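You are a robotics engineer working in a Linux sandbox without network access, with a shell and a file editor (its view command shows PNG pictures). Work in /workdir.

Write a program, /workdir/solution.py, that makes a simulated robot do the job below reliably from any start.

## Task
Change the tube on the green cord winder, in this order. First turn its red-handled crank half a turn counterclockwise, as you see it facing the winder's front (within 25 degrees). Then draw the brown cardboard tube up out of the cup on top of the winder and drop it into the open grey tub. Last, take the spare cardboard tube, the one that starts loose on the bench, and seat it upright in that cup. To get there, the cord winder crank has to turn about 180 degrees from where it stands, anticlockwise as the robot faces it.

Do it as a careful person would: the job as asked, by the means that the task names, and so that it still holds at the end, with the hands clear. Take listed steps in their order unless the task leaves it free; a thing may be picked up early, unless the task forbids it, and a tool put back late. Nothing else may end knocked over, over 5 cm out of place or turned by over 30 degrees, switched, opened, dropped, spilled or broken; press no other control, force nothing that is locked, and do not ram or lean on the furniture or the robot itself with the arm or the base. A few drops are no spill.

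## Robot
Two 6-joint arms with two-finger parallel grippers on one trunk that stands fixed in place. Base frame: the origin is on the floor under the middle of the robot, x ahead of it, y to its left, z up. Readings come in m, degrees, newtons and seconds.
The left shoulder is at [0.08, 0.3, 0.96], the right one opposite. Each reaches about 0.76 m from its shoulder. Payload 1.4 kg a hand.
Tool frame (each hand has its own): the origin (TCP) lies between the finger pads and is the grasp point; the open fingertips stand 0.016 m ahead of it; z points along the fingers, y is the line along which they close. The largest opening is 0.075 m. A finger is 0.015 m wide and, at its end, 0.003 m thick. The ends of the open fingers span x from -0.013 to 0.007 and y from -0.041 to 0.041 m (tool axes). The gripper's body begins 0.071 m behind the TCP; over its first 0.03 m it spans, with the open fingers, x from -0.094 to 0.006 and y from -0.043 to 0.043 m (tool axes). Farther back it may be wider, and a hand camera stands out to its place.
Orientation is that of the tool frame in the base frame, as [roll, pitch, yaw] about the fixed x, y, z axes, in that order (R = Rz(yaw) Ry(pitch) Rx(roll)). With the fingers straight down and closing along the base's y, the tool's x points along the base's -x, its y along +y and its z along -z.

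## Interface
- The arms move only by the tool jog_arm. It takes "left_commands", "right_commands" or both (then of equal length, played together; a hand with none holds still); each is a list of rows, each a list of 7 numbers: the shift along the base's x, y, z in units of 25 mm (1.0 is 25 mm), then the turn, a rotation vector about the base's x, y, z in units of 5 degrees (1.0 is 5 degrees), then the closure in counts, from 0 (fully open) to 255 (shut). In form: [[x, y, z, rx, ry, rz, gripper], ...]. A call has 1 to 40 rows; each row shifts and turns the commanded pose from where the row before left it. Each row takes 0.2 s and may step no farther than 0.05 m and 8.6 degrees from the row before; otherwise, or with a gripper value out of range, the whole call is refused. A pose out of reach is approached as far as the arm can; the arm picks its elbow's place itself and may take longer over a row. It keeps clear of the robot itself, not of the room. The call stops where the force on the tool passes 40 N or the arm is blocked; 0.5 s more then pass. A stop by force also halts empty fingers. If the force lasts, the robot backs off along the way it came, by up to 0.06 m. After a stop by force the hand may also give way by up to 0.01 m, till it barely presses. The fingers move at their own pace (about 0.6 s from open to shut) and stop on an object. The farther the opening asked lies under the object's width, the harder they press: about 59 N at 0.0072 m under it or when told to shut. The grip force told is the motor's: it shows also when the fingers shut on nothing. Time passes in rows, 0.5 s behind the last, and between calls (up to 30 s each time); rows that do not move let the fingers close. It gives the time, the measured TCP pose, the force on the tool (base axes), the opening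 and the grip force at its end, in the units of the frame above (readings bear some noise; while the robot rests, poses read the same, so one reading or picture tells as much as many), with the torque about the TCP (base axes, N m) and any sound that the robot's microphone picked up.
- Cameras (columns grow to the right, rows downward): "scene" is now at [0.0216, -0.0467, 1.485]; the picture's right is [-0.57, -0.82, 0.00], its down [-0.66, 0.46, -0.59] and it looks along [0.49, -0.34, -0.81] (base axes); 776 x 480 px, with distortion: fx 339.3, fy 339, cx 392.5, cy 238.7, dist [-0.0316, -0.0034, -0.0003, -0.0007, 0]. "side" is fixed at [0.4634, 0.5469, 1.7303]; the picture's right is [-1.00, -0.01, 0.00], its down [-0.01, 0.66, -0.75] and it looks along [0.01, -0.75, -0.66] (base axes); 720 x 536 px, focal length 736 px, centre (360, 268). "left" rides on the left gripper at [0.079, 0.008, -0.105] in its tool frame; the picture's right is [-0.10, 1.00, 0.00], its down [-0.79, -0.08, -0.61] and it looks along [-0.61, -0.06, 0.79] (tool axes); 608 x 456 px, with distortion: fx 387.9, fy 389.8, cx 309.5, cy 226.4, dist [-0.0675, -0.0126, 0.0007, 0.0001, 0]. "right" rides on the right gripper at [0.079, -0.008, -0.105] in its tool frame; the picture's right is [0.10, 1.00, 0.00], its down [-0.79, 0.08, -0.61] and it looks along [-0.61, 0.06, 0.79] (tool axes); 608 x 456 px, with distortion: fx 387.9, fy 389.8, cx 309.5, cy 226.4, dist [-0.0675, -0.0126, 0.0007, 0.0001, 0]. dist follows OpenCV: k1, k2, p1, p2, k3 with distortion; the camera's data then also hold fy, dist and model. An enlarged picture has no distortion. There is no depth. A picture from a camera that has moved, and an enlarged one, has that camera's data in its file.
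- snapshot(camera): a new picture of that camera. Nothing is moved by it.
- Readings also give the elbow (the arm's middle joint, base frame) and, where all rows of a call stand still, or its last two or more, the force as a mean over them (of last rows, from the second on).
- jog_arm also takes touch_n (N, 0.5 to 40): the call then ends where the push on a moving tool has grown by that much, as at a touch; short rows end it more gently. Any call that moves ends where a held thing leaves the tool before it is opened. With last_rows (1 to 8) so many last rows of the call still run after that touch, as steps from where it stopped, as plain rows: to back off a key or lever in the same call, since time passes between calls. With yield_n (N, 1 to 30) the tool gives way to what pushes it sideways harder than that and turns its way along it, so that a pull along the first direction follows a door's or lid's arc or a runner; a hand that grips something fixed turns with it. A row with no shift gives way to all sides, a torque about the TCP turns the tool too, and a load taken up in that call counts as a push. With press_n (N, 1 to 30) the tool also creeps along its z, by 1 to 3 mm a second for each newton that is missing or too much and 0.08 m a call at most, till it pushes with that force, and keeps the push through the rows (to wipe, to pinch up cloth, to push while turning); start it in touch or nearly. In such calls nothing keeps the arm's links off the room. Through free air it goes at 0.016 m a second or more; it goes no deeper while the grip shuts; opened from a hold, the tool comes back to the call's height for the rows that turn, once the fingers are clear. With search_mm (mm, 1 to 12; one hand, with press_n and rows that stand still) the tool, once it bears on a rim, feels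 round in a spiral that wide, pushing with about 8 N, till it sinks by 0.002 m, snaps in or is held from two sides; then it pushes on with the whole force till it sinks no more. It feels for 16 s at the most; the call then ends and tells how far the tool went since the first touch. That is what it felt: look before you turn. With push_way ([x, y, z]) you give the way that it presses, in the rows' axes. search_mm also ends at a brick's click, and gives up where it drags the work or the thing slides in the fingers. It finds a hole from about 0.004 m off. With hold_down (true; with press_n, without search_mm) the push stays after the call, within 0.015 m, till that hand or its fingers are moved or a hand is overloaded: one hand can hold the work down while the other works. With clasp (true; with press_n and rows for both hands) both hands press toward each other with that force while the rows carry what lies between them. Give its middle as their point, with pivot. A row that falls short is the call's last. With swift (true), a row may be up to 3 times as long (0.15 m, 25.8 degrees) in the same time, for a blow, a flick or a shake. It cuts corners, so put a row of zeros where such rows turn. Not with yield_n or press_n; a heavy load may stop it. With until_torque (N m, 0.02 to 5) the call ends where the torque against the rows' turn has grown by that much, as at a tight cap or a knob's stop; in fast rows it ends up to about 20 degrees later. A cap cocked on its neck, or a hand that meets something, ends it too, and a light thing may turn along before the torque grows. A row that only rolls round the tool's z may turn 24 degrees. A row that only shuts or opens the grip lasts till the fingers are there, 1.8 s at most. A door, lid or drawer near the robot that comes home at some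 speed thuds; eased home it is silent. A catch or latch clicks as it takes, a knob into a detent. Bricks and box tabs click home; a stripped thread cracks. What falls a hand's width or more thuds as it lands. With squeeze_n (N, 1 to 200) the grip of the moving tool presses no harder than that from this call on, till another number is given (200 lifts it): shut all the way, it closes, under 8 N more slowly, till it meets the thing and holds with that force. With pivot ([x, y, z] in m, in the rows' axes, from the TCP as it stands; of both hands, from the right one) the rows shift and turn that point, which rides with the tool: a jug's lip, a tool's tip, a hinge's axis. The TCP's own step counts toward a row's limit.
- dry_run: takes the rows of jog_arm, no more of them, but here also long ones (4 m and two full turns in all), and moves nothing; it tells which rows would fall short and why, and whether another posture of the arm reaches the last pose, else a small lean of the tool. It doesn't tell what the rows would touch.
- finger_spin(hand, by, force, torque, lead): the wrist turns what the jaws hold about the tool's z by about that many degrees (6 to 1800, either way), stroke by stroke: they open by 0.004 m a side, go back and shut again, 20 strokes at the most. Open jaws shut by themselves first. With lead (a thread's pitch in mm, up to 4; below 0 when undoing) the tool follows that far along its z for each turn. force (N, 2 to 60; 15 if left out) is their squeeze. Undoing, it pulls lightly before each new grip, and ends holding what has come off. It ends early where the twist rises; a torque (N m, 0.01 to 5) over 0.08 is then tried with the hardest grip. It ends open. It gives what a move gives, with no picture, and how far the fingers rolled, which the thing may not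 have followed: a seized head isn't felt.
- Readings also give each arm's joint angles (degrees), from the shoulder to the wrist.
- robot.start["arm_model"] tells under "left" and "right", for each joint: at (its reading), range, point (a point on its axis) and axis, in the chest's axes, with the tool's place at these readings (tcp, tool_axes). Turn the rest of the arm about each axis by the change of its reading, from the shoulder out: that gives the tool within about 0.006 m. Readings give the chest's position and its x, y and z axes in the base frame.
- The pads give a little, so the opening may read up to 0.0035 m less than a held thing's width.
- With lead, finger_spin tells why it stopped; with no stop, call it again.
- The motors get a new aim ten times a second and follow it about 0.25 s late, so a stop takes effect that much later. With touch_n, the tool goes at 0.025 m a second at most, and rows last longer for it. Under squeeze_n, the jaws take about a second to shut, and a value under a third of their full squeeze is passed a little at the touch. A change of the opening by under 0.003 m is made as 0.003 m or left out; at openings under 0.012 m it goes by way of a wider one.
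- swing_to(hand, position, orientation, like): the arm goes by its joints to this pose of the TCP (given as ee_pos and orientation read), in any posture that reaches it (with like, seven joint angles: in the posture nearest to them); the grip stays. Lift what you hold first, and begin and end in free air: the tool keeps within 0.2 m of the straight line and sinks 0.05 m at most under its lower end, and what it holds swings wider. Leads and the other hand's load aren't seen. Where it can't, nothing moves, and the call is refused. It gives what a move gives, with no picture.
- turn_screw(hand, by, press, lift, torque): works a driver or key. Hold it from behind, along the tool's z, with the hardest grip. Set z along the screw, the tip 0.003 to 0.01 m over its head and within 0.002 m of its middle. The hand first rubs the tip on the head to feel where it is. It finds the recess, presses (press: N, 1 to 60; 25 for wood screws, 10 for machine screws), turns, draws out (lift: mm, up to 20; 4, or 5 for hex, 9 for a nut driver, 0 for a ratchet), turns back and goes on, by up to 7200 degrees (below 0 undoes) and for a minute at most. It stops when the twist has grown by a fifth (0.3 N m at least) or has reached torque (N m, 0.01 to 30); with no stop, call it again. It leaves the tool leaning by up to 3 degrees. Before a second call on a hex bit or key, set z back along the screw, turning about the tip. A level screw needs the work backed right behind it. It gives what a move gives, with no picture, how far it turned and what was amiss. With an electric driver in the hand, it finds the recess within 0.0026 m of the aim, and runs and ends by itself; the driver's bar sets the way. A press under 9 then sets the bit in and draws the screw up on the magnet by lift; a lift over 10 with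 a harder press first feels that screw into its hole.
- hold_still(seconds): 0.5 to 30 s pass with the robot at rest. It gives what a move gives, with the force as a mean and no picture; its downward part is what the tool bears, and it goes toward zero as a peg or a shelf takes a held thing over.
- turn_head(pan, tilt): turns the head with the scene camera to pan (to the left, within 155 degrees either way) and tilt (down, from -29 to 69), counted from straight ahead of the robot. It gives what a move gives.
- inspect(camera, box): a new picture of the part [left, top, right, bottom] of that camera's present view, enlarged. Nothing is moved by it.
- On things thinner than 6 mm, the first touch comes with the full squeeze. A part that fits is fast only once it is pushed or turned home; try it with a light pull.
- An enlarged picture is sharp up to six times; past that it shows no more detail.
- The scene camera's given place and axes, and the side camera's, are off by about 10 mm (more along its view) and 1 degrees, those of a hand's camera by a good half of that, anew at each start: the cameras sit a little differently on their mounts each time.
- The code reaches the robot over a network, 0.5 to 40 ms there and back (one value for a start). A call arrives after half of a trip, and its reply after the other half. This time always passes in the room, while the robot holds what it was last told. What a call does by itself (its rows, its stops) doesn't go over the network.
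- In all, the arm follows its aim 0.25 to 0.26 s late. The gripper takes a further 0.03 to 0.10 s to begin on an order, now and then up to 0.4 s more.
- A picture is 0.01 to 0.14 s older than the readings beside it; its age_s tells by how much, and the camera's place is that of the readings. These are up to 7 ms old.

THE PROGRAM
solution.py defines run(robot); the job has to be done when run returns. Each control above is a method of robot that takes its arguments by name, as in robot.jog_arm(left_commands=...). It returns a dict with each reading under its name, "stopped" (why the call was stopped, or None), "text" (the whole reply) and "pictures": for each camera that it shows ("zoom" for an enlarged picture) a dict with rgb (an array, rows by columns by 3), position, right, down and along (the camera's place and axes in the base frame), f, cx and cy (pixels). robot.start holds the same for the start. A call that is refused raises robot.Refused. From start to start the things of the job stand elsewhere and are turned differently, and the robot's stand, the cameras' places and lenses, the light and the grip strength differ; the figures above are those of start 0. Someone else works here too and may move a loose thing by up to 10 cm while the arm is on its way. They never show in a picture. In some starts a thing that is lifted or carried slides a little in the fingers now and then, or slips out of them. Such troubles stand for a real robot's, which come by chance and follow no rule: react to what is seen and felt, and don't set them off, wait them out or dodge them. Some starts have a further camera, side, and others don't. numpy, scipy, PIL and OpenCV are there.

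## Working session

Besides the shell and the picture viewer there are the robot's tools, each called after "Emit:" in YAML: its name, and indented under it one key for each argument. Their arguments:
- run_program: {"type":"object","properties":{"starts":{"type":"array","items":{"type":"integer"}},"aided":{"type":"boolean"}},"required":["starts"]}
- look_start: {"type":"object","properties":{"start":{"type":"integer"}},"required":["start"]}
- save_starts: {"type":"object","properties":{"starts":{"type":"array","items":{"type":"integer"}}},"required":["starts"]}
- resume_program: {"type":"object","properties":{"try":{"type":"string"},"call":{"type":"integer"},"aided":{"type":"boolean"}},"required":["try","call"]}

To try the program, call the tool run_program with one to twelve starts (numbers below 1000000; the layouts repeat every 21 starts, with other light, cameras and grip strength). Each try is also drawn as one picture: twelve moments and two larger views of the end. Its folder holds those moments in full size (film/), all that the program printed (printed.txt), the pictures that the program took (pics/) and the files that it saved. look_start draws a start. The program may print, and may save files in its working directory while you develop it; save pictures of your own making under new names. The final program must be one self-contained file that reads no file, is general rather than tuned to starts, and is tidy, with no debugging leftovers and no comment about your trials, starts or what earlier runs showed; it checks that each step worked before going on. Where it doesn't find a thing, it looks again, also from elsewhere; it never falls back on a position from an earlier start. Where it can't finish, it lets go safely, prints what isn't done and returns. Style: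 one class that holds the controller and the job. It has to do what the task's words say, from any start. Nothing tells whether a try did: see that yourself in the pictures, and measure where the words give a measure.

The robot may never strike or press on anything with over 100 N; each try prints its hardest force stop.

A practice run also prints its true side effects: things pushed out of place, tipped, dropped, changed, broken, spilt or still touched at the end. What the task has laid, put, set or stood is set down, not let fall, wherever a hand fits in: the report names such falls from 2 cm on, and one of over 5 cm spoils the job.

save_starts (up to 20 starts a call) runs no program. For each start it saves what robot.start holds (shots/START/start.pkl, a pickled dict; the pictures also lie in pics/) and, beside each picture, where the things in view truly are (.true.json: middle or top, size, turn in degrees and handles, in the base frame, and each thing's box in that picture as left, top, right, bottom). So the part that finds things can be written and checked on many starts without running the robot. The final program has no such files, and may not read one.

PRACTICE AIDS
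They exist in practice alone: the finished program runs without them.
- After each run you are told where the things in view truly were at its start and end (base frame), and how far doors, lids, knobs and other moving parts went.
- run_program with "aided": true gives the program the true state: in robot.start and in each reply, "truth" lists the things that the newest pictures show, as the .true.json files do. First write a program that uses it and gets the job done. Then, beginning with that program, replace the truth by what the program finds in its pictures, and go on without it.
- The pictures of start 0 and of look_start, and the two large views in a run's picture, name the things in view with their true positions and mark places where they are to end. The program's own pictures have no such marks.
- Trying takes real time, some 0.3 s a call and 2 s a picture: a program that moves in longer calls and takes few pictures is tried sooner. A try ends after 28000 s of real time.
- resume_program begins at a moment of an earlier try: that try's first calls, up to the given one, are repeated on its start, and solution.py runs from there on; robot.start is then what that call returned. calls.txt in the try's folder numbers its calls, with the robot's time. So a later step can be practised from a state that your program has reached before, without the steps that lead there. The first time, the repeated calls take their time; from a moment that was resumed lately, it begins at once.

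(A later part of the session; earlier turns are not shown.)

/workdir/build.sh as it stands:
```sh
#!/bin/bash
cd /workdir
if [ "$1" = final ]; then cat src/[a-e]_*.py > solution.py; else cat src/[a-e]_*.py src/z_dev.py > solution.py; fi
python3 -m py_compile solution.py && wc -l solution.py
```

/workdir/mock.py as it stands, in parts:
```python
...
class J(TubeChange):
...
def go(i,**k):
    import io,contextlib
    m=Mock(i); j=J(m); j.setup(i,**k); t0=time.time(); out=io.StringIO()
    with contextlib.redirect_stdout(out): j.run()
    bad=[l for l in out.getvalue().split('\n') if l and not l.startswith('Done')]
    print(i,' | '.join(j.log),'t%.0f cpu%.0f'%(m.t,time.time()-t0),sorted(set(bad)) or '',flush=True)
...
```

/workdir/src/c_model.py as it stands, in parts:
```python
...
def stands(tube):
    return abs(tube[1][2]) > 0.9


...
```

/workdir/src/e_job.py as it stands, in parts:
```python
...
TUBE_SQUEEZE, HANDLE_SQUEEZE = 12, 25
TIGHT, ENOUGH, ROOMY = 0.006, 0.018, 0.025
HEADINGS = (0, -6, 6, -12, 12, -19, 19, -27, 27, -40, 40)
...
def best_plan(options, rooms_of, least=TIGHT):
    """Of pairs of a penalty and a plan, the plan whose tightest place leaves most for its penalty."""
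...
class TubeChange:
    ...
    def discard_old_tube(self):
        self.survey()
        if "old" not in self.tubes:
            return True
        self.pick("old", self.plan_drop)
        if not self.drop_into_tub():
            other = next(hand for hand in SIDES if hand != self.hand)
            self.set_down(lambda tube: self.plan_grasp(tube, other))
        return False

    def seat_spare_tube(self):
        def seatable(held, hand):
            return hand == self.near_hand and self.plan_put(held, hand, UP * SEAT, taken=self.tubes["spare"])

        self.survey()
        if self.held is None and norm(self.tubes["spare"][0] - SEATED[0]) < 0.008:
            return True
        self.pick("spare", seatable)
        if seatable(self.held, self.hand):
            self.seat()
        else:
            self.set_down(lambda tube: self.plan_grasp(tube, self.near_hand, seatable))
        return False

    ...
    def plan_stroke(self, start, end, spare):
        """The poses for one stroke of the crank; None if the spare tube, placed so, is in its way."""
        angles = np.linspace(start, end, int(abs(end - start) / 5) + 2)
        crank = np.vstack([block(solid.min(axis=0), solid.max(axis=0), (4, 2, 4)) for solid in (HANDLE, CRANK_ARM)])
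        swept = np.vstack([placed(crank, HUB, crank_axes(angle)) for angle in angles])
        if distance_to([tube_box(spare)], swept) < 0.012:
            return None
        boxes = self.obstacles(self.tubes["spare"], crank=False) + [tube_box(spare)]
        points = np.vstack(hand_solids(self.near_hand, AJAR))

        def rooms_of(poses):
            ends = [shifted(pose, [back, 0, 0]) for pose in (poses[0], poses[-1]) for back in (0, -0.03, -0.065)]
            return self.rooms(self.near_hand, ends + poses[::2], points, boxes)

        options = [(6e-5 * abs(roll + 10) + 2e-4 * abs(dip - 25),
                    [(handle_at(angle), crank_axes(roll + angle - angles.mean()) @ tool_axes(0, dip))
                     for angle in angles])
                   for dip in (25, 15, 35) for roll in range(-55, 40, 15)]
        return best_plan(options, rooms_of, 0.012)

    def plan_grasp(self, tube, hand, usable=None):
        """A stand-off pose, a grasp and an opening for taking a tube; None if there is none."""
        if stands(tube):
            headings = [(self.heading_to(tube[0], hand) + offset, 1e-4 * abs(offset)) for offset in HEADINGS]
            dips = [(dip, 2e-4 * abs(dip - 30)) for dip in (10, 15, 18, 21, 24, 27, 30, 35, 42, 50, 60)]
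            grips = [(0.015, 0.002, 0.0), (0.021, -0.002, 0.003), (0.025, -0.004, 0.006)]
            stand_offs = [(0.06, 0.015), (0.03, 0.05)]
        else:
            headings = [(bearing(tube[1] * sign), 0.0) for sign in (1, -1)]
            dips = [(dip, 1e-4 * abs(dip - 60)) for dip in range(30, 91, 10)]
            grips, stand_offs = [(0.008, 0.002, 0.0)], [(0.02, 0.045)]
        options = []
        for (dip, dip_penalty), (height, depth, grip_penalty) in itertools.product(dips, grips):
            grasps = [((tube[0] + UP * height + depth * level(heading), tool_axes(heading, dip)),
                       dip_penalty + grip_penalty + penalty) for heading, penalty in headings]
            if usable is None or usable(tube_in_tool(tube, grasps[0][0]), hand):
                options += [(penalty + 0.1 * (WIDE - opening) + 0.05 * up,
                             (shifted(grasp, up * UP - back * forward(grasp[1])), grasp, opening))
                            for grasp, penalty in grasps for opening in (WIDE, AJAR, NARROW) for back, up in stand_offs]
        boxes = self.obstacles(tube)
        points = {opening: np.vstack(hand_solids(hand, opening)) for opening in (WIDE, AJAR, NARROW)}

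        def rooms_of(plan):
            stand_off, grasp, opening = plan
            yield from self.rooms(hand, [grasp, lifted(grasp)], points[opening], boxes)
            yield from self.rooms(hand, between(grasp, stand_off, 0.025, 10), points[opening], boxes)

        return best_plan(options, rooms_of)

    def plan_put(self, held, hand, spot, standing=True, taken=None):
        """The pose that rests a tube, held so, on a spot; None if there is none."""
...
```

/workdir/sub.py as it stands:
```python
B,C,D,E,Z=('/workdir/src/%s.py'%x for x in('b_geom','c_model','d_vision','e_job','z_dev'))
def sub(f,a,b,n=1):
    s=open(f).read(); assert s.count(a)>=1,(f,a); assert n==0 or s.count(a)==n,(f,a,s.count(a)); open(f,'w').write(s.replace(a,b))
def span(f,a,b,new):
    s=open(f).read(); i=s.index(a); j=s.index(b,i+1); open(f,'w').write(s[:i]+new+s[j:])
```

```bash
cd /workdir && python3 - <<'EOF'
from sub import *
sub(E,'''    def plan_grasp(self, tube, hand, usable=None):
        """A stand-off pose, a grasp and an opening for taking a tube; None if there is none."""
''','''    def plan_grasp(self, tube, hand, usable=None, easy=False):
        """A stand-off pose, a grasp and an opening for taking a tube; None if there is none.

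        A grip is a height above the tube's middle, a depth past it and a penalty.  An easy grasp
        has the firmest grip and room to spare.
        """
''')
sub(E,'in itertools.product(dips, grips):','in itertools.product(dips, grips[:1] if easy else grips):')
sub(E,'''        return best_plan(options, rooms_of)

    def plan_put''','''        return best_plan(options, rooms_of, CLEAR if easy and stands(tube) else TIGHT)

    def plan_put''')
sub(E,'TIGHT, ENOUGH, ROOMY = 0.006, 0.018, 0.025','TIGHT, CLEAR, ENOUGH, ROOMY = 0.006, 0.012, 0.018, 0.025')
sub(E,'best_plan(options, rooms_of, 0.012)','best_plan(options, rooms_of, CLEAR)')
sub(E,'swept) < 0.012:','swept) < CLEAR:')
sub(E,'self.plan_grasp(tube, other))','self.plan_grasp(tube, other, easy=True))')
sub(E,'self.plan_grasp(tube, self.near_hand, seatable))','self.plan_grasp(tube, self.near_hand, seatable, easy=True))')
EOF
./build.sh; export OMP_NUM_THREADS=1; cat > t24.py <<'EOF'
from mock import *
import mock
for i in (4,8,9,20):
    old=J.plan_drop
    J.plan_drop=lambda s,h,hand: None if hand=='right' else old(s,h,hand)
    go(i); J.plan_drop=old
EOF
python3 t24.py 2>&1 | grep -v -i 'gimbal\|as_euler' | sed 's/stroke //g' | cut -c1-330
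```

```text
1376 solution.py
4 r-8 d25 | r-23 d25 | r:old h15 d27 | ->[-63 225  -2] h24 d27 | l:old h-24 d30 | ->[ 55 277  32] h-15 d30 | r:spare h29 d30 | ->[  0   0 157] h15 d30 t112 cpu5 
8 r-8 d25 | r-23 d25 | r:old h15 d27 | ->[ 12 150  -2] h15 d27 | l:old h-27 d30 | ->[ 49 316  32] h-12 d30 | r:spare h34 d30 | ->[  0   0 157] h15 d30 t113 cpu3 
9 r-8 d25 | r-23 d25 | r:old h10 d30 | ->[-63 150  -2] h26 d30 | l:old h-34 d30 | ->[ 90 291  34] h-17 d20 | r:spare h9 d27 | ->[  0   0 157] h10 d27 t110 cpu9 
20 r-8 d25 | r-23 d25 | r:old h15 d27 | ->[-63 250  -2] h-2 d27 | l:old h-21 d30 | ->[ 57 252  16] h-17 d30 | r:spare h32 d30 | ->[  0   0 157] h15 d30 t113 cpu6 
```

Emit:
run_program:
  starts: [50131,71215,90308,333333,418277,562001,640450,777001,823119,950007]

```text
start 50131: the program ran to its end; ended at 142 s after 104 calls; force stops 0; side effects: none; picture: runs/011_start50131/film.png
truly, at the start (base frame, m): cord winder crank middle [0.561, -0.15, 0.997], turned to -0.0 degrees (shut 0.0, open 360.0); cardboard core middle [0.64, -0.15, 1.051], turned 180.0 degrees; tag tub middle [0.695, 0.127, 0.89], turned 114.0 degrees; cardboard core middle [0.595, -0.004, 0.895], turned -99.0 degrees; cord winder cup seat top [0.64, -0.15, 1.015], turned -90.0 degrees; cord winder cup middle [0.64, -0.15, 1.021], turned to -0.0 degrees (shut 0.0, open 360.0); bare screen middle [0.75, 0.4, 0.871], turned -90.0 degrees; ticket printer clear key middle [0.749, -0.489, 0.928], slid to -0.0 (shut 0.0, open 0.002); ticket printer zero key middle [0.749, -0.51, 0.928], slid to -0.0 (shut 0.0, open 0.002); ticket printer seven key middle [0.763, -0.489, 0.941], slid to -0.0 (shut 0.0, open 0.002); ticket printer ok key middle [0.749, -0.531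, 0.928], slid to -0.0 (shut 0.0, open 0.002); ticket printer eight key middle [0.763, -0.51, 0.941], slid to -0.0 (shut 0.0, open 0.002); ticket printer four key middle [0.777, -0.489, 0.954], slid to -0.0 (shut 0.0, open 0.002); cone of draw cord middle [0.79, -0.121, 0.933], turned 180.0 degrees; ticket printer nine key middle [0.763, -0.531, 0.941], slid to -0.0 (shut 0.0, open 0.002); ticket printer five key middle [0.777, -0.51, 0.954], slid to -0.0 (shut 0.0, open 0.002)
truly, at the end (base frame, m): cord winder crank middle [0.561, -0.15, 0.933], turned to -180.3 degrees (shut 0.0, open 360.0); cardboard core middle [0.681, 0.114, 0.9], turned 14.0 degrees; tag tub middle [0.695, 0.127, 0.89], turned 114.0 degrees; cardboard core middle [0.64, -0.149, 1.051], turned -114.0 degrees; cord winder cup seat top [0.64, -0.15, 1.015], turned 89.0 degrees; cord winder cup middle [0.64, -0.15, 1.021], turned to -540.9 degrees (shut 0.0, open 360.0)
truly, parts that move: cord winder crank turns from 0 (shut) to 360 (open) degrees: -0 at the start, -180.3 to -0 on the way, -180.3 at the end; cord winder cup turns from 0 (shut) to 360 (open) degrees: -0 at the start, -540.9 to -0 on the way, -540.9 at the end; ticket printer clear key slides from 0 (shut) to 2 (open) mm: -0 at the start, -0 to -0 on the way, -0 at the end; ticket printer zero key slides from 0 (shut) to 2 (open) mm: -0 at the start, -0 to -0 on the way, -0 at the end; ticket printer seven key slides from 0 (shut) to 2 (open) mm: -0 at the start, -0 to -0 on the way, -0 at the end; ticket printer ok key slides from 0 (shut) to 2 (open) mm: -0 at the start, -0 to -0 on the way, -0 at the end; ticket printer eight key slides from 0 (shut) to 2 (open) mm: -0 at the start, -0 to -0 on the way, -0 at the end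; ticket printer four key slides from 0 (shut) to 2 (open) mm: -0 at the start, -0 to -0 on the way, -0 at the end
Done: drawing the arms back
Done: finding the things
Done: turning the crank
Done: dropping the old tube into the tub
Done: seating the spare tube

start 71215: the program ran to its end; ended at 133 s after 88 calls; force stops 0; side effects: none; picture: runs/011_start71215/film.png
truly, at the start (base frame, m): cord winder crank middle [0.561, -0.15, 0.997], turned to -0.0 degrees (shut 0.0, open 360.0); cardboard core middle [0.64, -0.15, 1.051], turned 180.0 degrees; tag tub middle [0.695, 0.127, 0.89], turned 114.0 degrees; cardboard core middle [0.595, -0.004, 0.895], turned -99.0 degrees; cord winder cup seat top [0.64, -0.15, 1.015], turned -90.0 degrees; cord winder cup middle [0.64, -0.15, 1.021], turned to -0.0 degrees (shut 0.0, open 360.0); bare screen middle [0.75, 0.4, 0.871], turned -90.0 degrees; ticket printer clear key middle [0.749, -0.489, 0.928], slid to -0.0 (shut 0.0, open 0.002); ticket printer zero key middle [0.749, -0.51, 0.928], slid to -0.0 (shut 0.0, open 0.002); ticket printer seven key middle [0.763, -0.489, 0.941], slid to -0.0 (shut 0.0, open 0.002); ticket printer ok key middle [0.749, -0.531, 0.928], slid to -0.0 (shut 0.0, open 0.002); ticket printer eight key middle [0.763, -0.51, 0.941], slid to -0.0 (shut 0.0, open 0.002); ticket printer four key middle [0.777, -0.489, 0.954], slid to -0.0 (shut 0.0, open 0.002); cone of draw cord middle [0.79, -0.121, 0.933], turned 180.0 degrees; ticket printer nine key middle [0.763, -0.531, 0.941], slid to -0.0 (shut 0.0, open 0.002); ticket printer five key middle [0.777, -0.51, 0.954], slid to -0.0 (shut 0.0, open 0.002)
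truly, at the end (base frame, m): cord winder crank middle [0.561, -0.151, 0.933], turned to -180.9 degrees (shut 0.0, open 360.0); cardboard core middle [0.682, 0.114, 0.899], turned 11.0 degrees; tag tub middle [0.695, 0.127, 0.89], turned 114.0 degrees; cardboard core middle [0.638, -0.151, 1.051], turned -115.0 degrees; cord winder cup seat top [0.64, -0.15, 1.015], turned 87.0 degrees; cord winder cup middle [0.64, -0.15, 1.021], turned to -542.8 degrees (shut 0.0, open 360.0)
truly, parts that move: cord winder crank turns from 0 (shut) to 360 (open) degrees: -0 at the start, -180.9 to -0 on the way, -180.9 at the end; cord winder cup turns from 0 (shut) to 360 (open) degrees: -0 at the start, -542.8 to -0 on the way, -542.8 at the end; ticket printer clear key slides from 0 (shut) to 2 (open) mm: -0 at the start, -0 to -0 on the way, -0 at the end; ticket printer zero key slides from 0 (shut) to 2 (open) mm: -0 at the start, -0 to -0 on the way, -0 at the end; ticket printer seven key slides from 0 (shut) to 2 (open) mm: -0 at the start, -0 to -0 on the way, -0 at the end; ticket printer ok key slides from 0 (shut) to 2 (open) mm: -0 at the start, -0 to -0 on the way, -0 at the end; ticket printer eight key slides from 0 (shut) to 2 (open) mm: -0 at the start, -0 to -0 on the way, -0 at the end; ticket printer four key slides from 0 (shut) to 2 (open) mm: -0 at the start, -0 to -0 on the way, -0 at the end
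Done: drawing the arms back
Done: finding the things
Done: turning the crank
Done: dropping the old tube into the tub
Done: seating the spare tube

start 90308: the program ran to its end; ended at 188 s after 147 calls; force stops 0; side effects: none; picture: runs/011_start90308/film.png
truly, at the start (base frame, m): cord winder crank middle [0.561, -0.15, 0.997], turned to -0.0 degrees (shut 0.0, open 360.0); cardboard core middle [0.637, -0.154, 1.051], turned 8.0 degrees; tag tub middle [0.689, 0.166, 0.89], turned -23.0 degrees; cardboard core middle [0.53, 0.012, 0.895], turned -167.0 degrees; cord winder cup seat top [0.64, -0.15, 1.015], turned -90.0 degrees; cord winder cup middle [0.64, -0.15, 1.021], turned to -0.0 degrees (shut 0.0, open 360.0); bare screen middle [0.75, 0.4, 0.871], turned -90.0 degrees; ticket printer clear key middle [0.749, -0.489, 0.928], slid to -0.0 (shut 0.0, open 0.002); ticket printer zero key middle [0.749, -0.51, 0.928], slid to -0.0 (shut 0.0, open 0.002); ticket printer seven key middle [0.763, -0.489, 0.941], slid to -0.0 (shut 0.0, open 0.002); ticket printer ok key middle [0.749, -0.531, 0.928], slid to -0.0 (shut 0.0, open 0.002); ticket printer eight key middle [0.763, -0.51, 0.941], slid to -0.0 (shut 0.0, open 0.002); ticket printer four key middle [0.777, -0.489, 0.954], slid to -0.0 (shut 0.0, open 0.002); ticket printer nine key middle [0.763, -0.531, 0.941], slid to -0.0 (shut 0.0, open 0.002); ticket printer five key middle [0.777, -0.51, 0.954], slid to -0.0 (shut 0.0, open 0.002); cone of draw cord middle [0.811, -0.15, 0.933], turned 180.0 degrees
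truly, at the end (base frame, m): cord winder crank middle [0.561, -0.15, 0.933], turned to -180.2 degrees (shut 0.0, open 360.0); cardboard core middle [0.688, 0.164, 0.899], turned -146.0 degrees; tag tub middle [0.689, 0.166, 0.89], turned -23.0 degrees; cardboard core middle [0.644, -0.15, 1.051], turned 175.0 degrees; cord winder cup seat top [0.64, -0.15, 1.015], turned 89.0 degrees
truly, parts that move: cord winder crank turns from 0 (shut) to 360 (open) degrees: -0 at the start, -180.3 to -0 on the way, -180.2 at the end; cord winder cup turns from 0 (shut) to 360 (open) degrees: -0 at the start, -540.8 to -0 on the way, -540.7 at the end; ticket printer clear key slides from 0 (shut) to 2 (open) mm: -0 at the start, -0 to -0 on the way, -0 at the end; ticket printer zero key slides from 0 (shut) to 2 (open) mm: -0 at the start, -0 to -0 on the way, -0 at the end; ticket printer seven key slides from 0 (shut) to 2 (open) mm: -0 at the start, -0 to -0 on the way, -0 at the end; ticket printer ok key slides from 0 (shut) to 2 (open) mm: -0 at the start, -0 to -0 on the way, -0 at the end; ticket printer eight key slides from 0 (shut) to 2 (open) mm: -0 at the start, -0 to -0 on the way, -0 at the end; ticket printer four key slides from 0 (shut) to 2 (open) mm: -0 at the start, -0 to -0 on the way, -0 at the end
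Done: drawing the arms back
Done: finding the things
Done: turning the crank
Done: dropping the old tube into the tub
Looking again: the tube did not go into the cup
Done: seating the spare tube

start 333333: the program ran to its end; ended at 125 s after 90 calls; force stops 0; side effects: none; picture: runs/011_start333333/film.png
truly, at the start (base frame, m): cord winder crank middle [0.511, -0.25, 0.997], turned to -0.0 degrees (shut 0.0, open 360.0); cardboard core middle [0.59, -0.25, 1.051], turned 180.0 degrees; tag tub middle [0.655, -0.072, 0.89], turned 109.0 degrees; cardboard core middle [0.548, -0.084, 0.895], turned -82.0 degrees; cord winder cup seat top [0.59, -0.25, 1.015], turned -90.0 degrees; cord winder cup middle [0.59, -0.25, 1.021], turned to -0.0 degrees (shut 0.0, open 360.0); bare screen middle [0.7, 0.3, 0.871], turned -90.0 degrees; cone of draw cord middle [0.716, -0.25, 0.933], turned -180.0 degrees; ticket printer clear key middle [0.699, -0.589, 0.928], slid to -0.0 (shut 0.0, open 0.002); ticket printer seven key middle [0.713, -0.589, 0.941], slid to -0.0 (shut 0.0, open 0.002); ticket printer zero key middle [0.699, -0.61, 0.928], slid to -0.0 (shut 0.0, open 0.002); ticket printer four key middle [0.727, -0.589, 0.954], slid to -0.0 (shut 0.0, open 0.002); ticket printer eight key middle [0.713, -0.61, 0.941], slid to -0.0 (shut 0.0, open 0.002); ticket printer ok key middle [0.699, -0.631, 0.928], slid to -0.0 (shut 0.0, open 0.002)
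truly, at the end (base frame, m): cord winder crank middle [0.511, -0.25, 0.933], turned to -179.8 degrees (shut 0.0, open 360.0); cardboard core middle [0.66, -0.069, 0.899], turned 21.0 degrees; tag tub middle [0.655, -0.072, 0.89], turned 109.0 degrees; cardboard core middle [0.59, -0.25, 1.051], turned -100.0 degrees; cord winder cup seat top [0.59, -0.25, 1.015], turned 91.0 degrees; cord winder cup middle [0.59, -0.25, 1.021], turned to -539.4 degrees (shut 0.0, open 360.0)
truly, parts that move: cord winder crank turns from 0 (shut) to 360 (open) degrees: -0 at the start, -181 to -0 on the way, -179.8 at the end; cord winder cup turns from 0 (shut) to 360 (open) degrees: -0 at the start, -542.9 to -0 on the way, -539.4 at the end; ticket printer clear key slides from 0 (shut) to 2 (open) mm: -0 at the start, -0 to -0 on the way, -0 at the end; ticket printer seven key slides from 0 (shut) to 2 (open) mm: -0 at the start, -0 to -0 on the way, -0 at the end; ticket printer zero key slides from 0 (shut) to 2 (open) mm: -0 at the start, -0 to -0 on the way, -0 at the end; ticket printer four key slides from 0 (shut) to 2 (open) mm: -0 at the start, -0 to -0 on the way, -0 at the end; ticket printer eight key slides from 0 (shut) to 2 (open) mm: -0 at the start, -0 to -0 on the way, -0 at the end; ticket printer ok key slides from 0 (shut) to 2 (open) mm: -0 at the start, -0 to -0 on the way, -0 at the end
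Done: drawing the arms back
Done: finding the things
Done: turning the crank
Done: dropping the old tube into the tub
Done: seating the spare tube

start 418277: the program ran to its end; ended at 168 s after 110 calls; force stops 0; side effects: none; picture: runs/011_start418277/film.png
truly, at the start (base frame, m): cord winder crank middle [0.561, -0.15, 0.997], turned to -0.0 degrees (shut 0.0, open 360.0); cardboard core middle [0.64, -0.15, 1.051], turned 180.0 degrees; tag tub middle [0.697, 0.102, 0.89], turned -122.0 degrees; cardboard core middle [0.571, 0.017, 0.895], turned -42.0 degrees; cord winder cup seat top [0.64, -0.15, 1.015], turned -90.0 degrees; cord winder cup middle [0.64, -0.15, 1.021], turned to -0.0 degrees (shut 0.0, open 360.0); bare screen middle [0.75, 0.4, 0.871], turned -90.0 degrees; ticket printer clear key middle [0.749, -0.489, 0.928], slid to -0.0 (shut 0.0, open 0.002); ticket printer zero key middle [0.749, -0.51, 0.928], slid to -0.0 (shut 0.0, open 0.002); ticket printer seven key middle [0.763, -0.489, 0.941], slid to -0.0 (shut 0.0, open 0.002); ticket printer ok key middle [0.749, -0.531, 0.928], slid to -0.0 (shut 0.0, open 0.002); ticket printer eight key middle [0.763, -0.51, 0.941], slid to -0.0 (shut 0.0, open 0.002); ticket printer four key middle [0.777, -0.489, 0.954], slid to -0.0 (shut 0.0, open 0.002); cone of draw cord middle [0.79, -0.122, 0.933], turned 180.0 degrees; ticket printer nine key middle [0.763, -0.531, 0.941], slid to -0.0 (shut 0.0, open 0.002); ticket printer five key middle [0.777, -0.51, 0.954], slid to -0.0 (shut 0.0, open 0.002)
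truly, at the end (base frame, m): cord winder crank middle [0.561, -0.151, 0.933], turned to -181.2 degrees (shut 0.0, open 360.0); cardboard core middle [0.702, 0.099, 0.899], turned -3.0 degrees; tag tub middle [0.697, 0.102, 0.89], turned -122.0 degrees; cardboard core middle [0.638, -0.15, 1.051], turned -70.0 degrees; cord winder cup seat top [0.64, -0.15, 1.015], turned 86.0 degrees; cord winder cup middle [0.64, -0.15, 1.021], turned to -543.7 degrees (shut 0.0, open 360.0)
truly, parts that move: cord winder crank turns from 0 (shut) to 360 (open) degrees: -0 at the start, -181.3 to 0.1 on the way, -181.2 at the end; cord winder cup turns from 0 (shut) to 360 (open) degrees: -0 at the start, -543.8 to 0.2 on the way, -543.7 at the end; ticket printer clear key slides from 0 (shut) to 2 (open) mm: -0 at the start, -0 to -0 on the way, -0 at the end; ticket printer zero key slides from 0 (shut) to 2 (open) mm: -0 at the start, -0 to -0 on the way, -0 at the end; ticket printer seven key slides from 0 (shut) to 2 (open) mm: -0 at the start, -0 to -0 on the way, -0 at the end; ticket printer ok key slides from 0 (shut) to 2 (open) mm: -0 at the start, -0 to -0 on the way, -0 at the end; ticket printer eight key slides from 0 (shut) to 2 (open) mm: -0 at the start, -0 to -0 on the way, -0 at the end; ticket printer four key slides from 0 (shut) to 2 (open) mm: -0 at the start, -0 to -0 on the way, -0 at the end
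Done: drawing the arms back
Done: finding the things
Done: turning the crank
Looking again: the arm fell short
Done: dropping the old tube into the tub
Done: seating the spare tube

start 562001: the program ran to its end; ended at 180 s after 127 calls; force stops 0; side effects: none; picture: runs/011_start562001/film.png
truly, at the start (base frame, m): cord winder crank middle [0.561, -0.15, 0.997], turned to -0.0 degrees (shut 0.0, open 360.0); cardboard core middle [0.64, -0.15, 1.051], turned 180.0 degrees; tag tub middle [0.697, 0.102, 0.89], turned -122.0 degrees; cardboard core middle [0.571, 0.017, 0.895], turned -42.0 degrees; cord winder cup seat top [0.64, -0.15, 1.015], turned -90.0 degrees; cord winder cup middle [0.64, -0.15, 1.021], turned to -0.0 degrees (shut 0.0, open 360.0); bare screen middle [0.75, 0.4, 0.871], turned -90.0 degrees; ticket printer clear key middle [0.749, -0.489, 0.928], slid to -0.0 (shut 0.0, open 0.002); ticket printer zero key middle [0.749, -0.51, 0.928], slid to -0.0 (shut 0.0, open 0.002); ticket printer seven key middle [0.763, -0.489, 0.941], slid to -0.0 (shut 0.0, open 0.002); ticket printer ok key middle [0.749, -0.531, 0.928], slid to -0.0 (shut 0.0, open 0.002); ticket printer eight key middle [0.763, -0.51, 0.941], slid to -0.0 (shut 0.0, open 0.002); ticket printer four key middle [0.777, -0.489, 0.954], slid to -0.0 (shut 0.0, open 0.002); cone of draw cord middle [0.79, -0.122, 0.933], turned 180.0 degrees; ticket printer nine key middle [0.763, -0.531, 0.941], slid to -0.0 (shut 0.0, open 0.002); ticket printer five key middle [0.777, -0.51, 0.954], slid to -0.0 (shut 0.0, open 0.002)
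truly, at the end (base frame, m): cord winder crank middle [0.561, -0.149, 0.933], turned to -179.0 degrees (shut 0.0, open 360.0); cardboard core middle [0.686, 0.103, 0.899], turned -4.0 degrees; tag tub middle [0.697, 0.102, 0.89], turned -122.0 degrees; cardboard core middle [0.641, -0.15, 1.051], turned -59.0 degrees; cord winder cup seat top [0.64, -0.15, 1.015], turned 93.0 degrees; cord winder cup middle [0.64, -0.15, 1.021], turned to -536.9 degrees (shut 0.0, open 360.0)
truly, parts that move: cord winder crank turns from 0 (shut) to 360 (open) degrees: -0 at the start, -179 to -0 on the way, -179 at the end; cord winder cup turns from 0 (shut) to 360 (open) degrees: -0 at the start, -537.1 to 0.1 on the way, -536.9 at the end; ticket printer clear key slides from 0 (shut) to 2 (open) mm: -0 at the start, -0 to -0 on the way, -0 at the end; ticket printer zero key slides from 0 (shut) to 2 (open) mm: -0 at the start, -0 to -0 on the way, -0 at the end; ticket printer seven key slides from 0 (shut) to 2 (open) mm: -0 at the start, -0 to -0 on the way, -0 at the end; ticket printer ok key slides from 0 (shut) to 2 (open) mm: -0 at the start, -0 to -0 on the way, -0 at the end; ticket printer eight key slides from 0 (shut) to 2 (open) mm: -0 at the start, -0 to -0 on the way, -0 at the end; ticket printer four key slides from 0 (shut) to 2 (open) mm: -0 at the start, -0 to -0 on the way, -0 at the end
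Done: drawing the arms back
Done: finding the things
Done: turning the crank
Done: dropping the old tube into the tub
Done: seating the spare tube

start 640450: the program ran to its end; ended at 162 s after 113 calls; force stops 0; side effects: none; picture: runs/011_start640450/film.png
truly, at the start (base frame, m): cord winder crank middle [0.561, -0.15, 0.997], turned to -0.0 degrees (shut 0.0, open 360.0); cardboard core middle [0.64, -0.15, 1.051], turned 180.0 degrees; tag tub middle [0.694, 0.039, 0.89], turned -179.0 degrees; cardboard core middle [0.557, -0.076, 0.895], turned 127.0 degrees; cord winder cup seat top [0.64, -0.15, 1.015], turned -90.0 degrees; cord winder cup middle [0.64, -0.15, 1.021], turned to -0.0 degrees (shut 0.0, open 360.0); bare screen middle [0.75, 0.4, 0.871], turned -90.0 degrees; ticket printer clear key middle [0.749, -0.489, 0.928], slid to -0.0 (shut 0.0, open 0.002); ticket printer zero key middle [0.749, -0.51, 0.928], slid to -0.0 (shut 0.0, open 0.002); ticket printer seven key middle [0.763, -0.489, 0.941], slid to -0.0 (shut 0.0, open 0.002); ticket printer ok key middle [0.749, -0.531, 0.928], slid to -0.0 (shut 0.0, open 0.002); ticket printer eight key middle [0.763, -0.51, 0.941], slid to -0.0 (shut 0.0, open 0.002); ticket printer four key middle [0.777, -0.489, 0.954], slid to -0.0 (shut 0.0, open 0.002); cone of draw cord middle [0.79, -0.124, 0.933], turned -180.0 degrees; ticket printer nine key middle [0.763, -0.531, 0.941], slid to -0.0 (shut 0.0, open 0.002); ticket printer five key middle [0.777, -0.51, 0.954], slid to -0.0 (shut 0.0, open 0.002)
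truly, at the end (base frame, m): cord winder crank middle [0.561, -0.151, 0.933], turned to -181.7 degrees (shut 0.0, open 360.0); cardboard core middle [0.677, 0.026, 0.899], turned 9.0 degrees; tag tub middle [0.694, 0.039, 0.89], turned -179.0 degrees; cardboard core middle [0.639, -0.15, 1.051], turned 155.0 degrees; cord winder cup seat top [0.64, -0.15, 1.015], turned 85.0 degrees; cord winder cup middle [0.64, -0.15, 1.021], turned to -545.0 degrees (shut 0.0, open 360.0)
truly, parts that move: cord winder crank turns from 0 (shut) to 360 (open) degrees: -0 at the start, -181.7 to -0 on the way, -181.7 at the end; cord winder cup turns from 0 (shut) to 360 (open) degrees: -0 at the start, -545 to -0 on the way, -545 at the end; ticket printer clear key slides from 0 (shut) to 2 (open) mm: -0 at the start, -0 to -0 on the way, -0 at the end; ticket printer zero key slides from 0 (shut) to 2 (open) mm: -0 at the start, -0 to -0 on the way, -0 at the end; ticket printer seven key slides from 0 (shut) to 2 (open) mm: -0 at the start, -0 to -0 on the way, -0 at the end; ticket printer ok key slides from 0 (shut) to 2 (open) mm: -0 at the start, -0 to -0 on the way, -0 at the end; ticket printer eight key slides from 0 (shut) to 2 (open) mm: -0 at the start, -0 to -0 on the way, -0 at the end; ticket printer four key slides from 0 (shut) to 2 (open) mm: -0 at the start, -0 to -0 on the way, -0 at the end
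Done: drawing the arms back
Done: finding the things
Done: turning the crank
Done: dropping the old tube into the tub
Done: seating the spare tube

start 777001: the program ran to its end; ended at 125 s after 89 calls; force stops 0; side effects: none; picture: runs/011_start777001/film.png
truly, at the start (base frame, m): cord winder crank middle [0.511, -0.25, 0.997], turned to -0.0 degrees (shut 0.0, open 360.0); cardboard core middle [0.59, -0.25, 1.051], turned 180.0 degrees; tag tub middle [0.667, 0.034, 0.89], turned 99.0 degrees; cardboard core middle [0.471, -0.146, 0.895], turned -84.0 degrees; cord winder cup seat top [0.59, -0.25, 1.015], turned -90.0 degrees; cord winder cup middle [0.59, -0.25, 1.021], turned to -0.0 degrees (shut 0.0, open 360.0); bare screen middle [0.7, 0.3, 0.871], turned -90.0 degrees; cone of draw cord middle [0.77, -0.25, 0.933], turned 180.0 degrees; ticket printer clear key middle [0.699, -0.589, 0.928], slid to -0.0 (shut 0.0, open 0.002); ticket printer seven key middle [0.713, -0.589, 0.941], slid to -0.0 (shut 0.0, open 0.002); ticket printer zero key middle [0.699, -0.61, 0.928], slid to -0.0 (shut 0.0, open 0.002); ticket printer four key middle [0.727, -0.589, 0.954], slid to -0.0 (shut 0.0, open 0.002); ticket printer eight key middle [0.713, -0.61, 0.941], slid to -0.0 (shut 0.0, open 0.002)
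truly, at the end (base frame, m): cord winder crank middle [0.511, -0.248, 0.933], turned to -177.0 degrees (shut 0.0, open 360.0); cardboard core middle [0.676, 0.041, 0.899], turned 34.0 degrees; tag tub middle [0.667, 0.034, 0.89], turned 99.0 degrees; cardboard core middle [0.59, -0.249, 1.051], turned -98.0 degrees; cord winder cup seat top [0.59, -0.25, 1.015], turned 99.0 degrees; cord winder cup middle [0.59, -0.25, 1.021], turned to -531.0 degrees (shut 0.0, open 360.0)
truly, parts that move: cord winder crank turns from 0 (shut) to 360 (open) degrees: -0 at the start, -177.1 to -0 on the way, -177 at the end; cord winder cup turns from 0 (shut) to 360 (open) degrees: -0 at the start, -531.4 to -0 on the way, -531 at the end; ticket printer clear key slides from 0 (shut) to 2 (open) mm: -0 at the start, -0 to -0 on the way, -0 at the end; ticket printer seven key slides from 0 (shut) to 2 (open) mm: -0 at the start, -0 to -0 on the way, -0 at the end; ticket printer zero key slides from 0 (shut) to 2 (open) mm: -0 at the start, -0 to -0 on the way, -0 at the end; ticket printer four key slides from 0 (shut) to 2 (open) mm: -0 at the start, -0 to -0 on the way, -0 at the end; ticket printer eight key slides from 0 (shut) to 2 (open) mm: -0 at the start, -0 to -0 on the way, -0 at the end; ticket printer one key slides from 0 (shut) to 2 (open) mm: -0 at the start, -0 to -0 on the way, -0 at the end
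Done: drawing the arms back
Done: finding the things
Done: turning the crank
Done: dropping the old tube into the tub
Done: seating the spare tube

start 823119: the program ran to its end; ended at 138 s after 103 calls; force stops 0; side effects: none; picture: runs/011_start823119/film.png
truly, at the start (base frame, m): cord winder crank middle [0.561, -0.25, 0.997], turned to -0.0 degrees (shut 0.0, open 360.0); cardboard core middle [0.64, -0.25, 1.051], turned 180.0 degrees; tag tub middle [0.7, 0.065, 0.89], turned -154.0 degrees; cardboard core middle [0.631, -0.121, 0.895], turned 40.0 degrees; cord winder cup seat top [0.64, -0.25, 1.015], turned -90.0 degrees; cord winder cup middle [0.64, -0.25, 1.021], turned to -0.0 degrees (shut 0.0, open 360.0); bare screen middle [0.75, 0.3, 0.871], turned -90.0 degrees; cone of draw cord middle [0.79, -0.274, 0.933], turned 180.0 degrees
truly, at the end (base frame, m): cord winder crank middle [0.561, -0.249, 0.933], turned to -177.7 degrees (shut 0.0, open 360.0); cardboard core middle [0.704, 0.066, 0.899], turned 34.0 degrees; tag tub middle [0.7, 0.065, 0.89], turned -154.0 degrees; cardboard core middle [0.64, -0.25, 1.051], turned 46.0 degrees; cord winder cup seat top [0.64, -0.25, 1.015], turned 97.0 degrees; cord winder cup middle [0.64, -0.25, 1.021], turned to -533.2 degrees (shut 0.0, open 360.0)
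truly, parts that move: cord winder crank turns from 0 (shut) to 360 (open) degrees: -0 at the start, -177.8 to 0.2 on the way, -177.7 at the end; cord winder cup turns from 0 (shut) to 360 (open) degrees: -0 at the start, -533.4 to 0.6 on the way, -533.2 at the end; ticket printer clear key slides from 0 (shut) to 2 (open) mm: -0 at the start, -0 to -0 on the way, -0 at the end; ticket printer seven key slides from 0 (shut) to 2 (open) mm: -0 at the start, -0 to -0 on the way, -0 at the end; ticket printer four key slides from 0 (shut) to 2 (open) mm: -0 at the start, -0 to -0 on the way, -0 at the end; ticket printer one key slides from 0 (shut) to 2 (open) mm: -0 at the start, -0 to -0 on the way, -0 at the end; ticket printer zero key slides from 0 (shut) to 2 (open) mm: -0 at the start, -0 to -0 on the way, -0 at the end; ticket printer eight key slides from 0 (shut) to 2 (open) mm: -0 at the start, -0 to -0 on the way, -0 at the end
Done: drawing the arms back
Done: finding the things
Done: turning the crank
Done: dropping the old tube into the tub
Done: seating the spare tube

start 950007: the program ran to its end; ended at 177 s after 131 calls; force stops 0; side effects: none; picture: runs/011_start950007/film.png
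truly, at the start (base frame, m): cord winder crank middle [0.561, -0.2, 0.997], turned to -0.0 degrees (shut 0.0, open 360.0); cardboard core middle [0.64, -0.2, 1.051], turned 180.0 degrees; tag tub middle [0.747, 0.086, 0.89], turned 119.0 degrees; cardboard core middle [0.707, -0.051, 0.895], turned 17.0 degrees; cord winder cup seat top [0.64, -0.2, 1.015], turned -90.0 degrees; cord winder cup middle [0.64, -0.2, 1.021], turned to -0.0 degrees (shut 0.0, open 360.0); bare screen middle [0.75, 0.35, 0.871], turned -90.0 degrees; cone of draw cord middle [0.79, -0.178, 0.933], turned -180.0 degrees; ticket printer clear key middle [0.749, -0.539, 0.928], slid to -0.0 (shut 0.0, open 0.002); ticket printer zero key middle [0.749, -0.56, 0.928], slid to -0.0 (shut 0.0, open 0.002); ticket printer seven key middle [0.763, -0.539, 0.941], slid to -0.0 (shut 0.0, open 0.002)
truly, at the end (base frame, m): cord winder crank middle [0.561, -0.2, 0.933], turned to -180.3 degrees (shut 0.0, open 360.0); cardboard core middle [0.758, 0.079, 0.899], turned 28.0 degrees; tag tub middle [0.747, 0.086, 0.89], turned 118.0 degrees; cardboard core middle [0.638, -0.201, 1.051], turned 18.0 degrees; cord winder cup seat top [0.64, -0.2, 1.015], turned 89.0 degrees; cord winder cup middle [0.64, -0.2, 1.021], turned to -540.9 degrees (shut 0.0, open 360.0)
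truly, parts that move: cord winder crank turns from 0 (shut) to 360 (open) degrees: -0 at the start, -180.3 to -0 on the way, -180.3 at the end; cord winder cup turns from 0 (shut) to 360 (open) degrees: -0 at the start, -541 to -0 on the way, -540.9 at the end; ticket printer clear key slides from 0 (shut) to 2 (open) mm: -0 at the start, -0 to -0 on the way, -0 at the end; ticket printer zero key slides from 0 (shut) to 2 (open) mm: -0 at the start, -0 to -0 on the way, -0 at the end; ticket printer seven key slides from 0 (shut) to 2 (open) mm: -0 at the start, -0 to -0 on the way, -0 at the end; ticket printer four key slides from 0 (shut) to 2 (open) mm: -0 at the start, -0 to -0 on the way, -0 at the end; ticket printer one key slides from 0 (shut) to 2 (open) mm: -0 at the start, -0 to -0 on the way, -0 at the end; ticket printer eight key slides from 0 (shut) to 2 (open) mm: -0 at the start, -0 to -0 on the way, -0 at the end
Done: drawing the arms back
Done: finding the things
Done: turning the crank
Done: dropping the old tube into the tub
Done: seating the spare tube
```

```bash
cd /workdir && cp solution.py good_011.py && python3 rep.py 011 | cut -c1-330; echo; grep -B3 -A2 RAISE runs/011_start418277/dev.txt | cut -c1-260; echo;  grep -B16 -A1 RAISE runs/011_start90308/dev.txt | cut -c1-130
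```

```text
011_start333333 F 10 
011_start418277 F 13 98.0 jog ('the arm fell short'); 123.9 pick:l; 131.4 drop_into_tub:l
011_start50131 F 14 
011_start562001 F 15 99.3 set_down:r; 123.7 pick:l; 131.1 drop_into_tub:l
011_start640450 F 13 41.9 set_down:r; 46.7 spare [-84.0, 74.6]>[-58.5, 149.2]
011_start71215 F 13 
011_start777001 F 15 
011_start823119 F 10 
011_start90308 F 13 94.5 set_down:r; 121.8 pick:l; 131.0 drop_into_tub:l; 163.5 seat ('the tube did not go into the cup')
011_start950007 F 13 v4:find_loose q0.63; v8:find_loose q0.66; v10:find_loose q0.67; v12:find_loose q0.68; v13:find_loose q0.63; 92.2 set_down:r; v19:find_loose q0.69; 116.0 pick:l; 123.7 drop_into_tub:l; v27:find_loose q0.67

 92.9   fit 18 find_near<check_held q0.91 [-0.2  0.  -0. ] [-0.1  0.1  0.3]
 92.9 check_held [15.1  0.9  5.4][-0.88 -0.02 -0.48] slide 0.3 foot [-61.  249.4  21.1] 
 96.7 creep [-55 251  54] h11 d26 r1 off [3.3 2.9 4.4] cmd [ -4  -4 -18] 
 98.0 RAISE in jog RuntimeError('the arm fell short') None ['chest axes: [[1.0, 0.0, 0.0], [0.0, 1.0, 0.0], [0.0, 0.0, 1.0]]', 'head pan, tilt: [0.1, 45.1]']
 98.9 jog n2 [-66 244  39] h12 d30 r-1 err [ -8  -5 -34] F[-6 -6 -3] gap 56.2  
 98.9 plan_route [-115  234   39] > [-335 -280  216] > [-335 -280  216] 

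155.5 jog n16 [ -7  -1 252] h15 d27 r-0 err [-5 -1  2] F[-9 -2 -4] gap 28.6  
155.5   fit 32 find_near<check_held q1.00 [0.5 0.6 0.1] [-0.  -0.7  0.7]
155.5 check_held [13.4 -0.1  6.2][-0.86 -0.01 -0.51] slide 1.1 foot [ -5.1  -0.6 202.7] 
158.6 creep [ -1   0 237] h15 d26 r-0 off [ 0.6  0.6 -0.5] cmd [ 0 -1  0] 
158.6   fit 33 find_near<check_held q0.96 [-0.1  0.2 -0.1] [-0.  -0.   0.6]
158.6 check_held [13.5  0.1  6.2][-0.86 -0.   -0.51] slide 0.2 foot [  1.    0.9 187.4] 
158.6   fit 34 sight_held<new q1.00 [-4.9  3.3 -0.1] [-0.3 -0.1  0. ]
158.6 sight_held foot [ -3.9   4.2 187.3] 
161.1 creep [ -2  -1 233] h15 d27 r-0 off [-0.6 -0.5  0.6] cmd [ 4  1 -2] 
161.1   fit 35 find_near<check_held q0.96 [1.3 0.4 0.6] [-0.5  1.8 -0.2]
161.1 check_held [12.4  0.2  7.2][-0.88 -0.   -0.48] slide 0.6 foot [ -0.5  -0.3 184.1] 
161.1   fit 36 sight_held<new q0.98 [ 0.3 -0.4  0. ] [0.1 0.  0. ]
161.1 sight_held foot [ -0.2  -0.8 184.1] 
163.5 creep [  1   0 226] h15 d22 r-0 off [ 3.1  0.7 19.3] cmd [ -7  -1 -24] 
163.5   fit 37 find_near<check_held q0.96 [-0.7 -0.5 -0.1] [-0.6  0.5 -0. ]
163.5 check_held [12.8 -0.1  6.5][-0.88  0.   -0.47] slide 1.4 foot [  5.9   0.6 176.4] 
163.5 RAISE in seat RuntimeError('the tube did not go into the cup') None ['chest axes: [[1.0, 0.0, 0.0001], [0.0, 1.0, 0.0], [-0.
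165.2 jog n5 [ -3  -1 256] h15 d26 r-0 err [-1 -1  5] F[-4  0 -1] gap 28.6  
```

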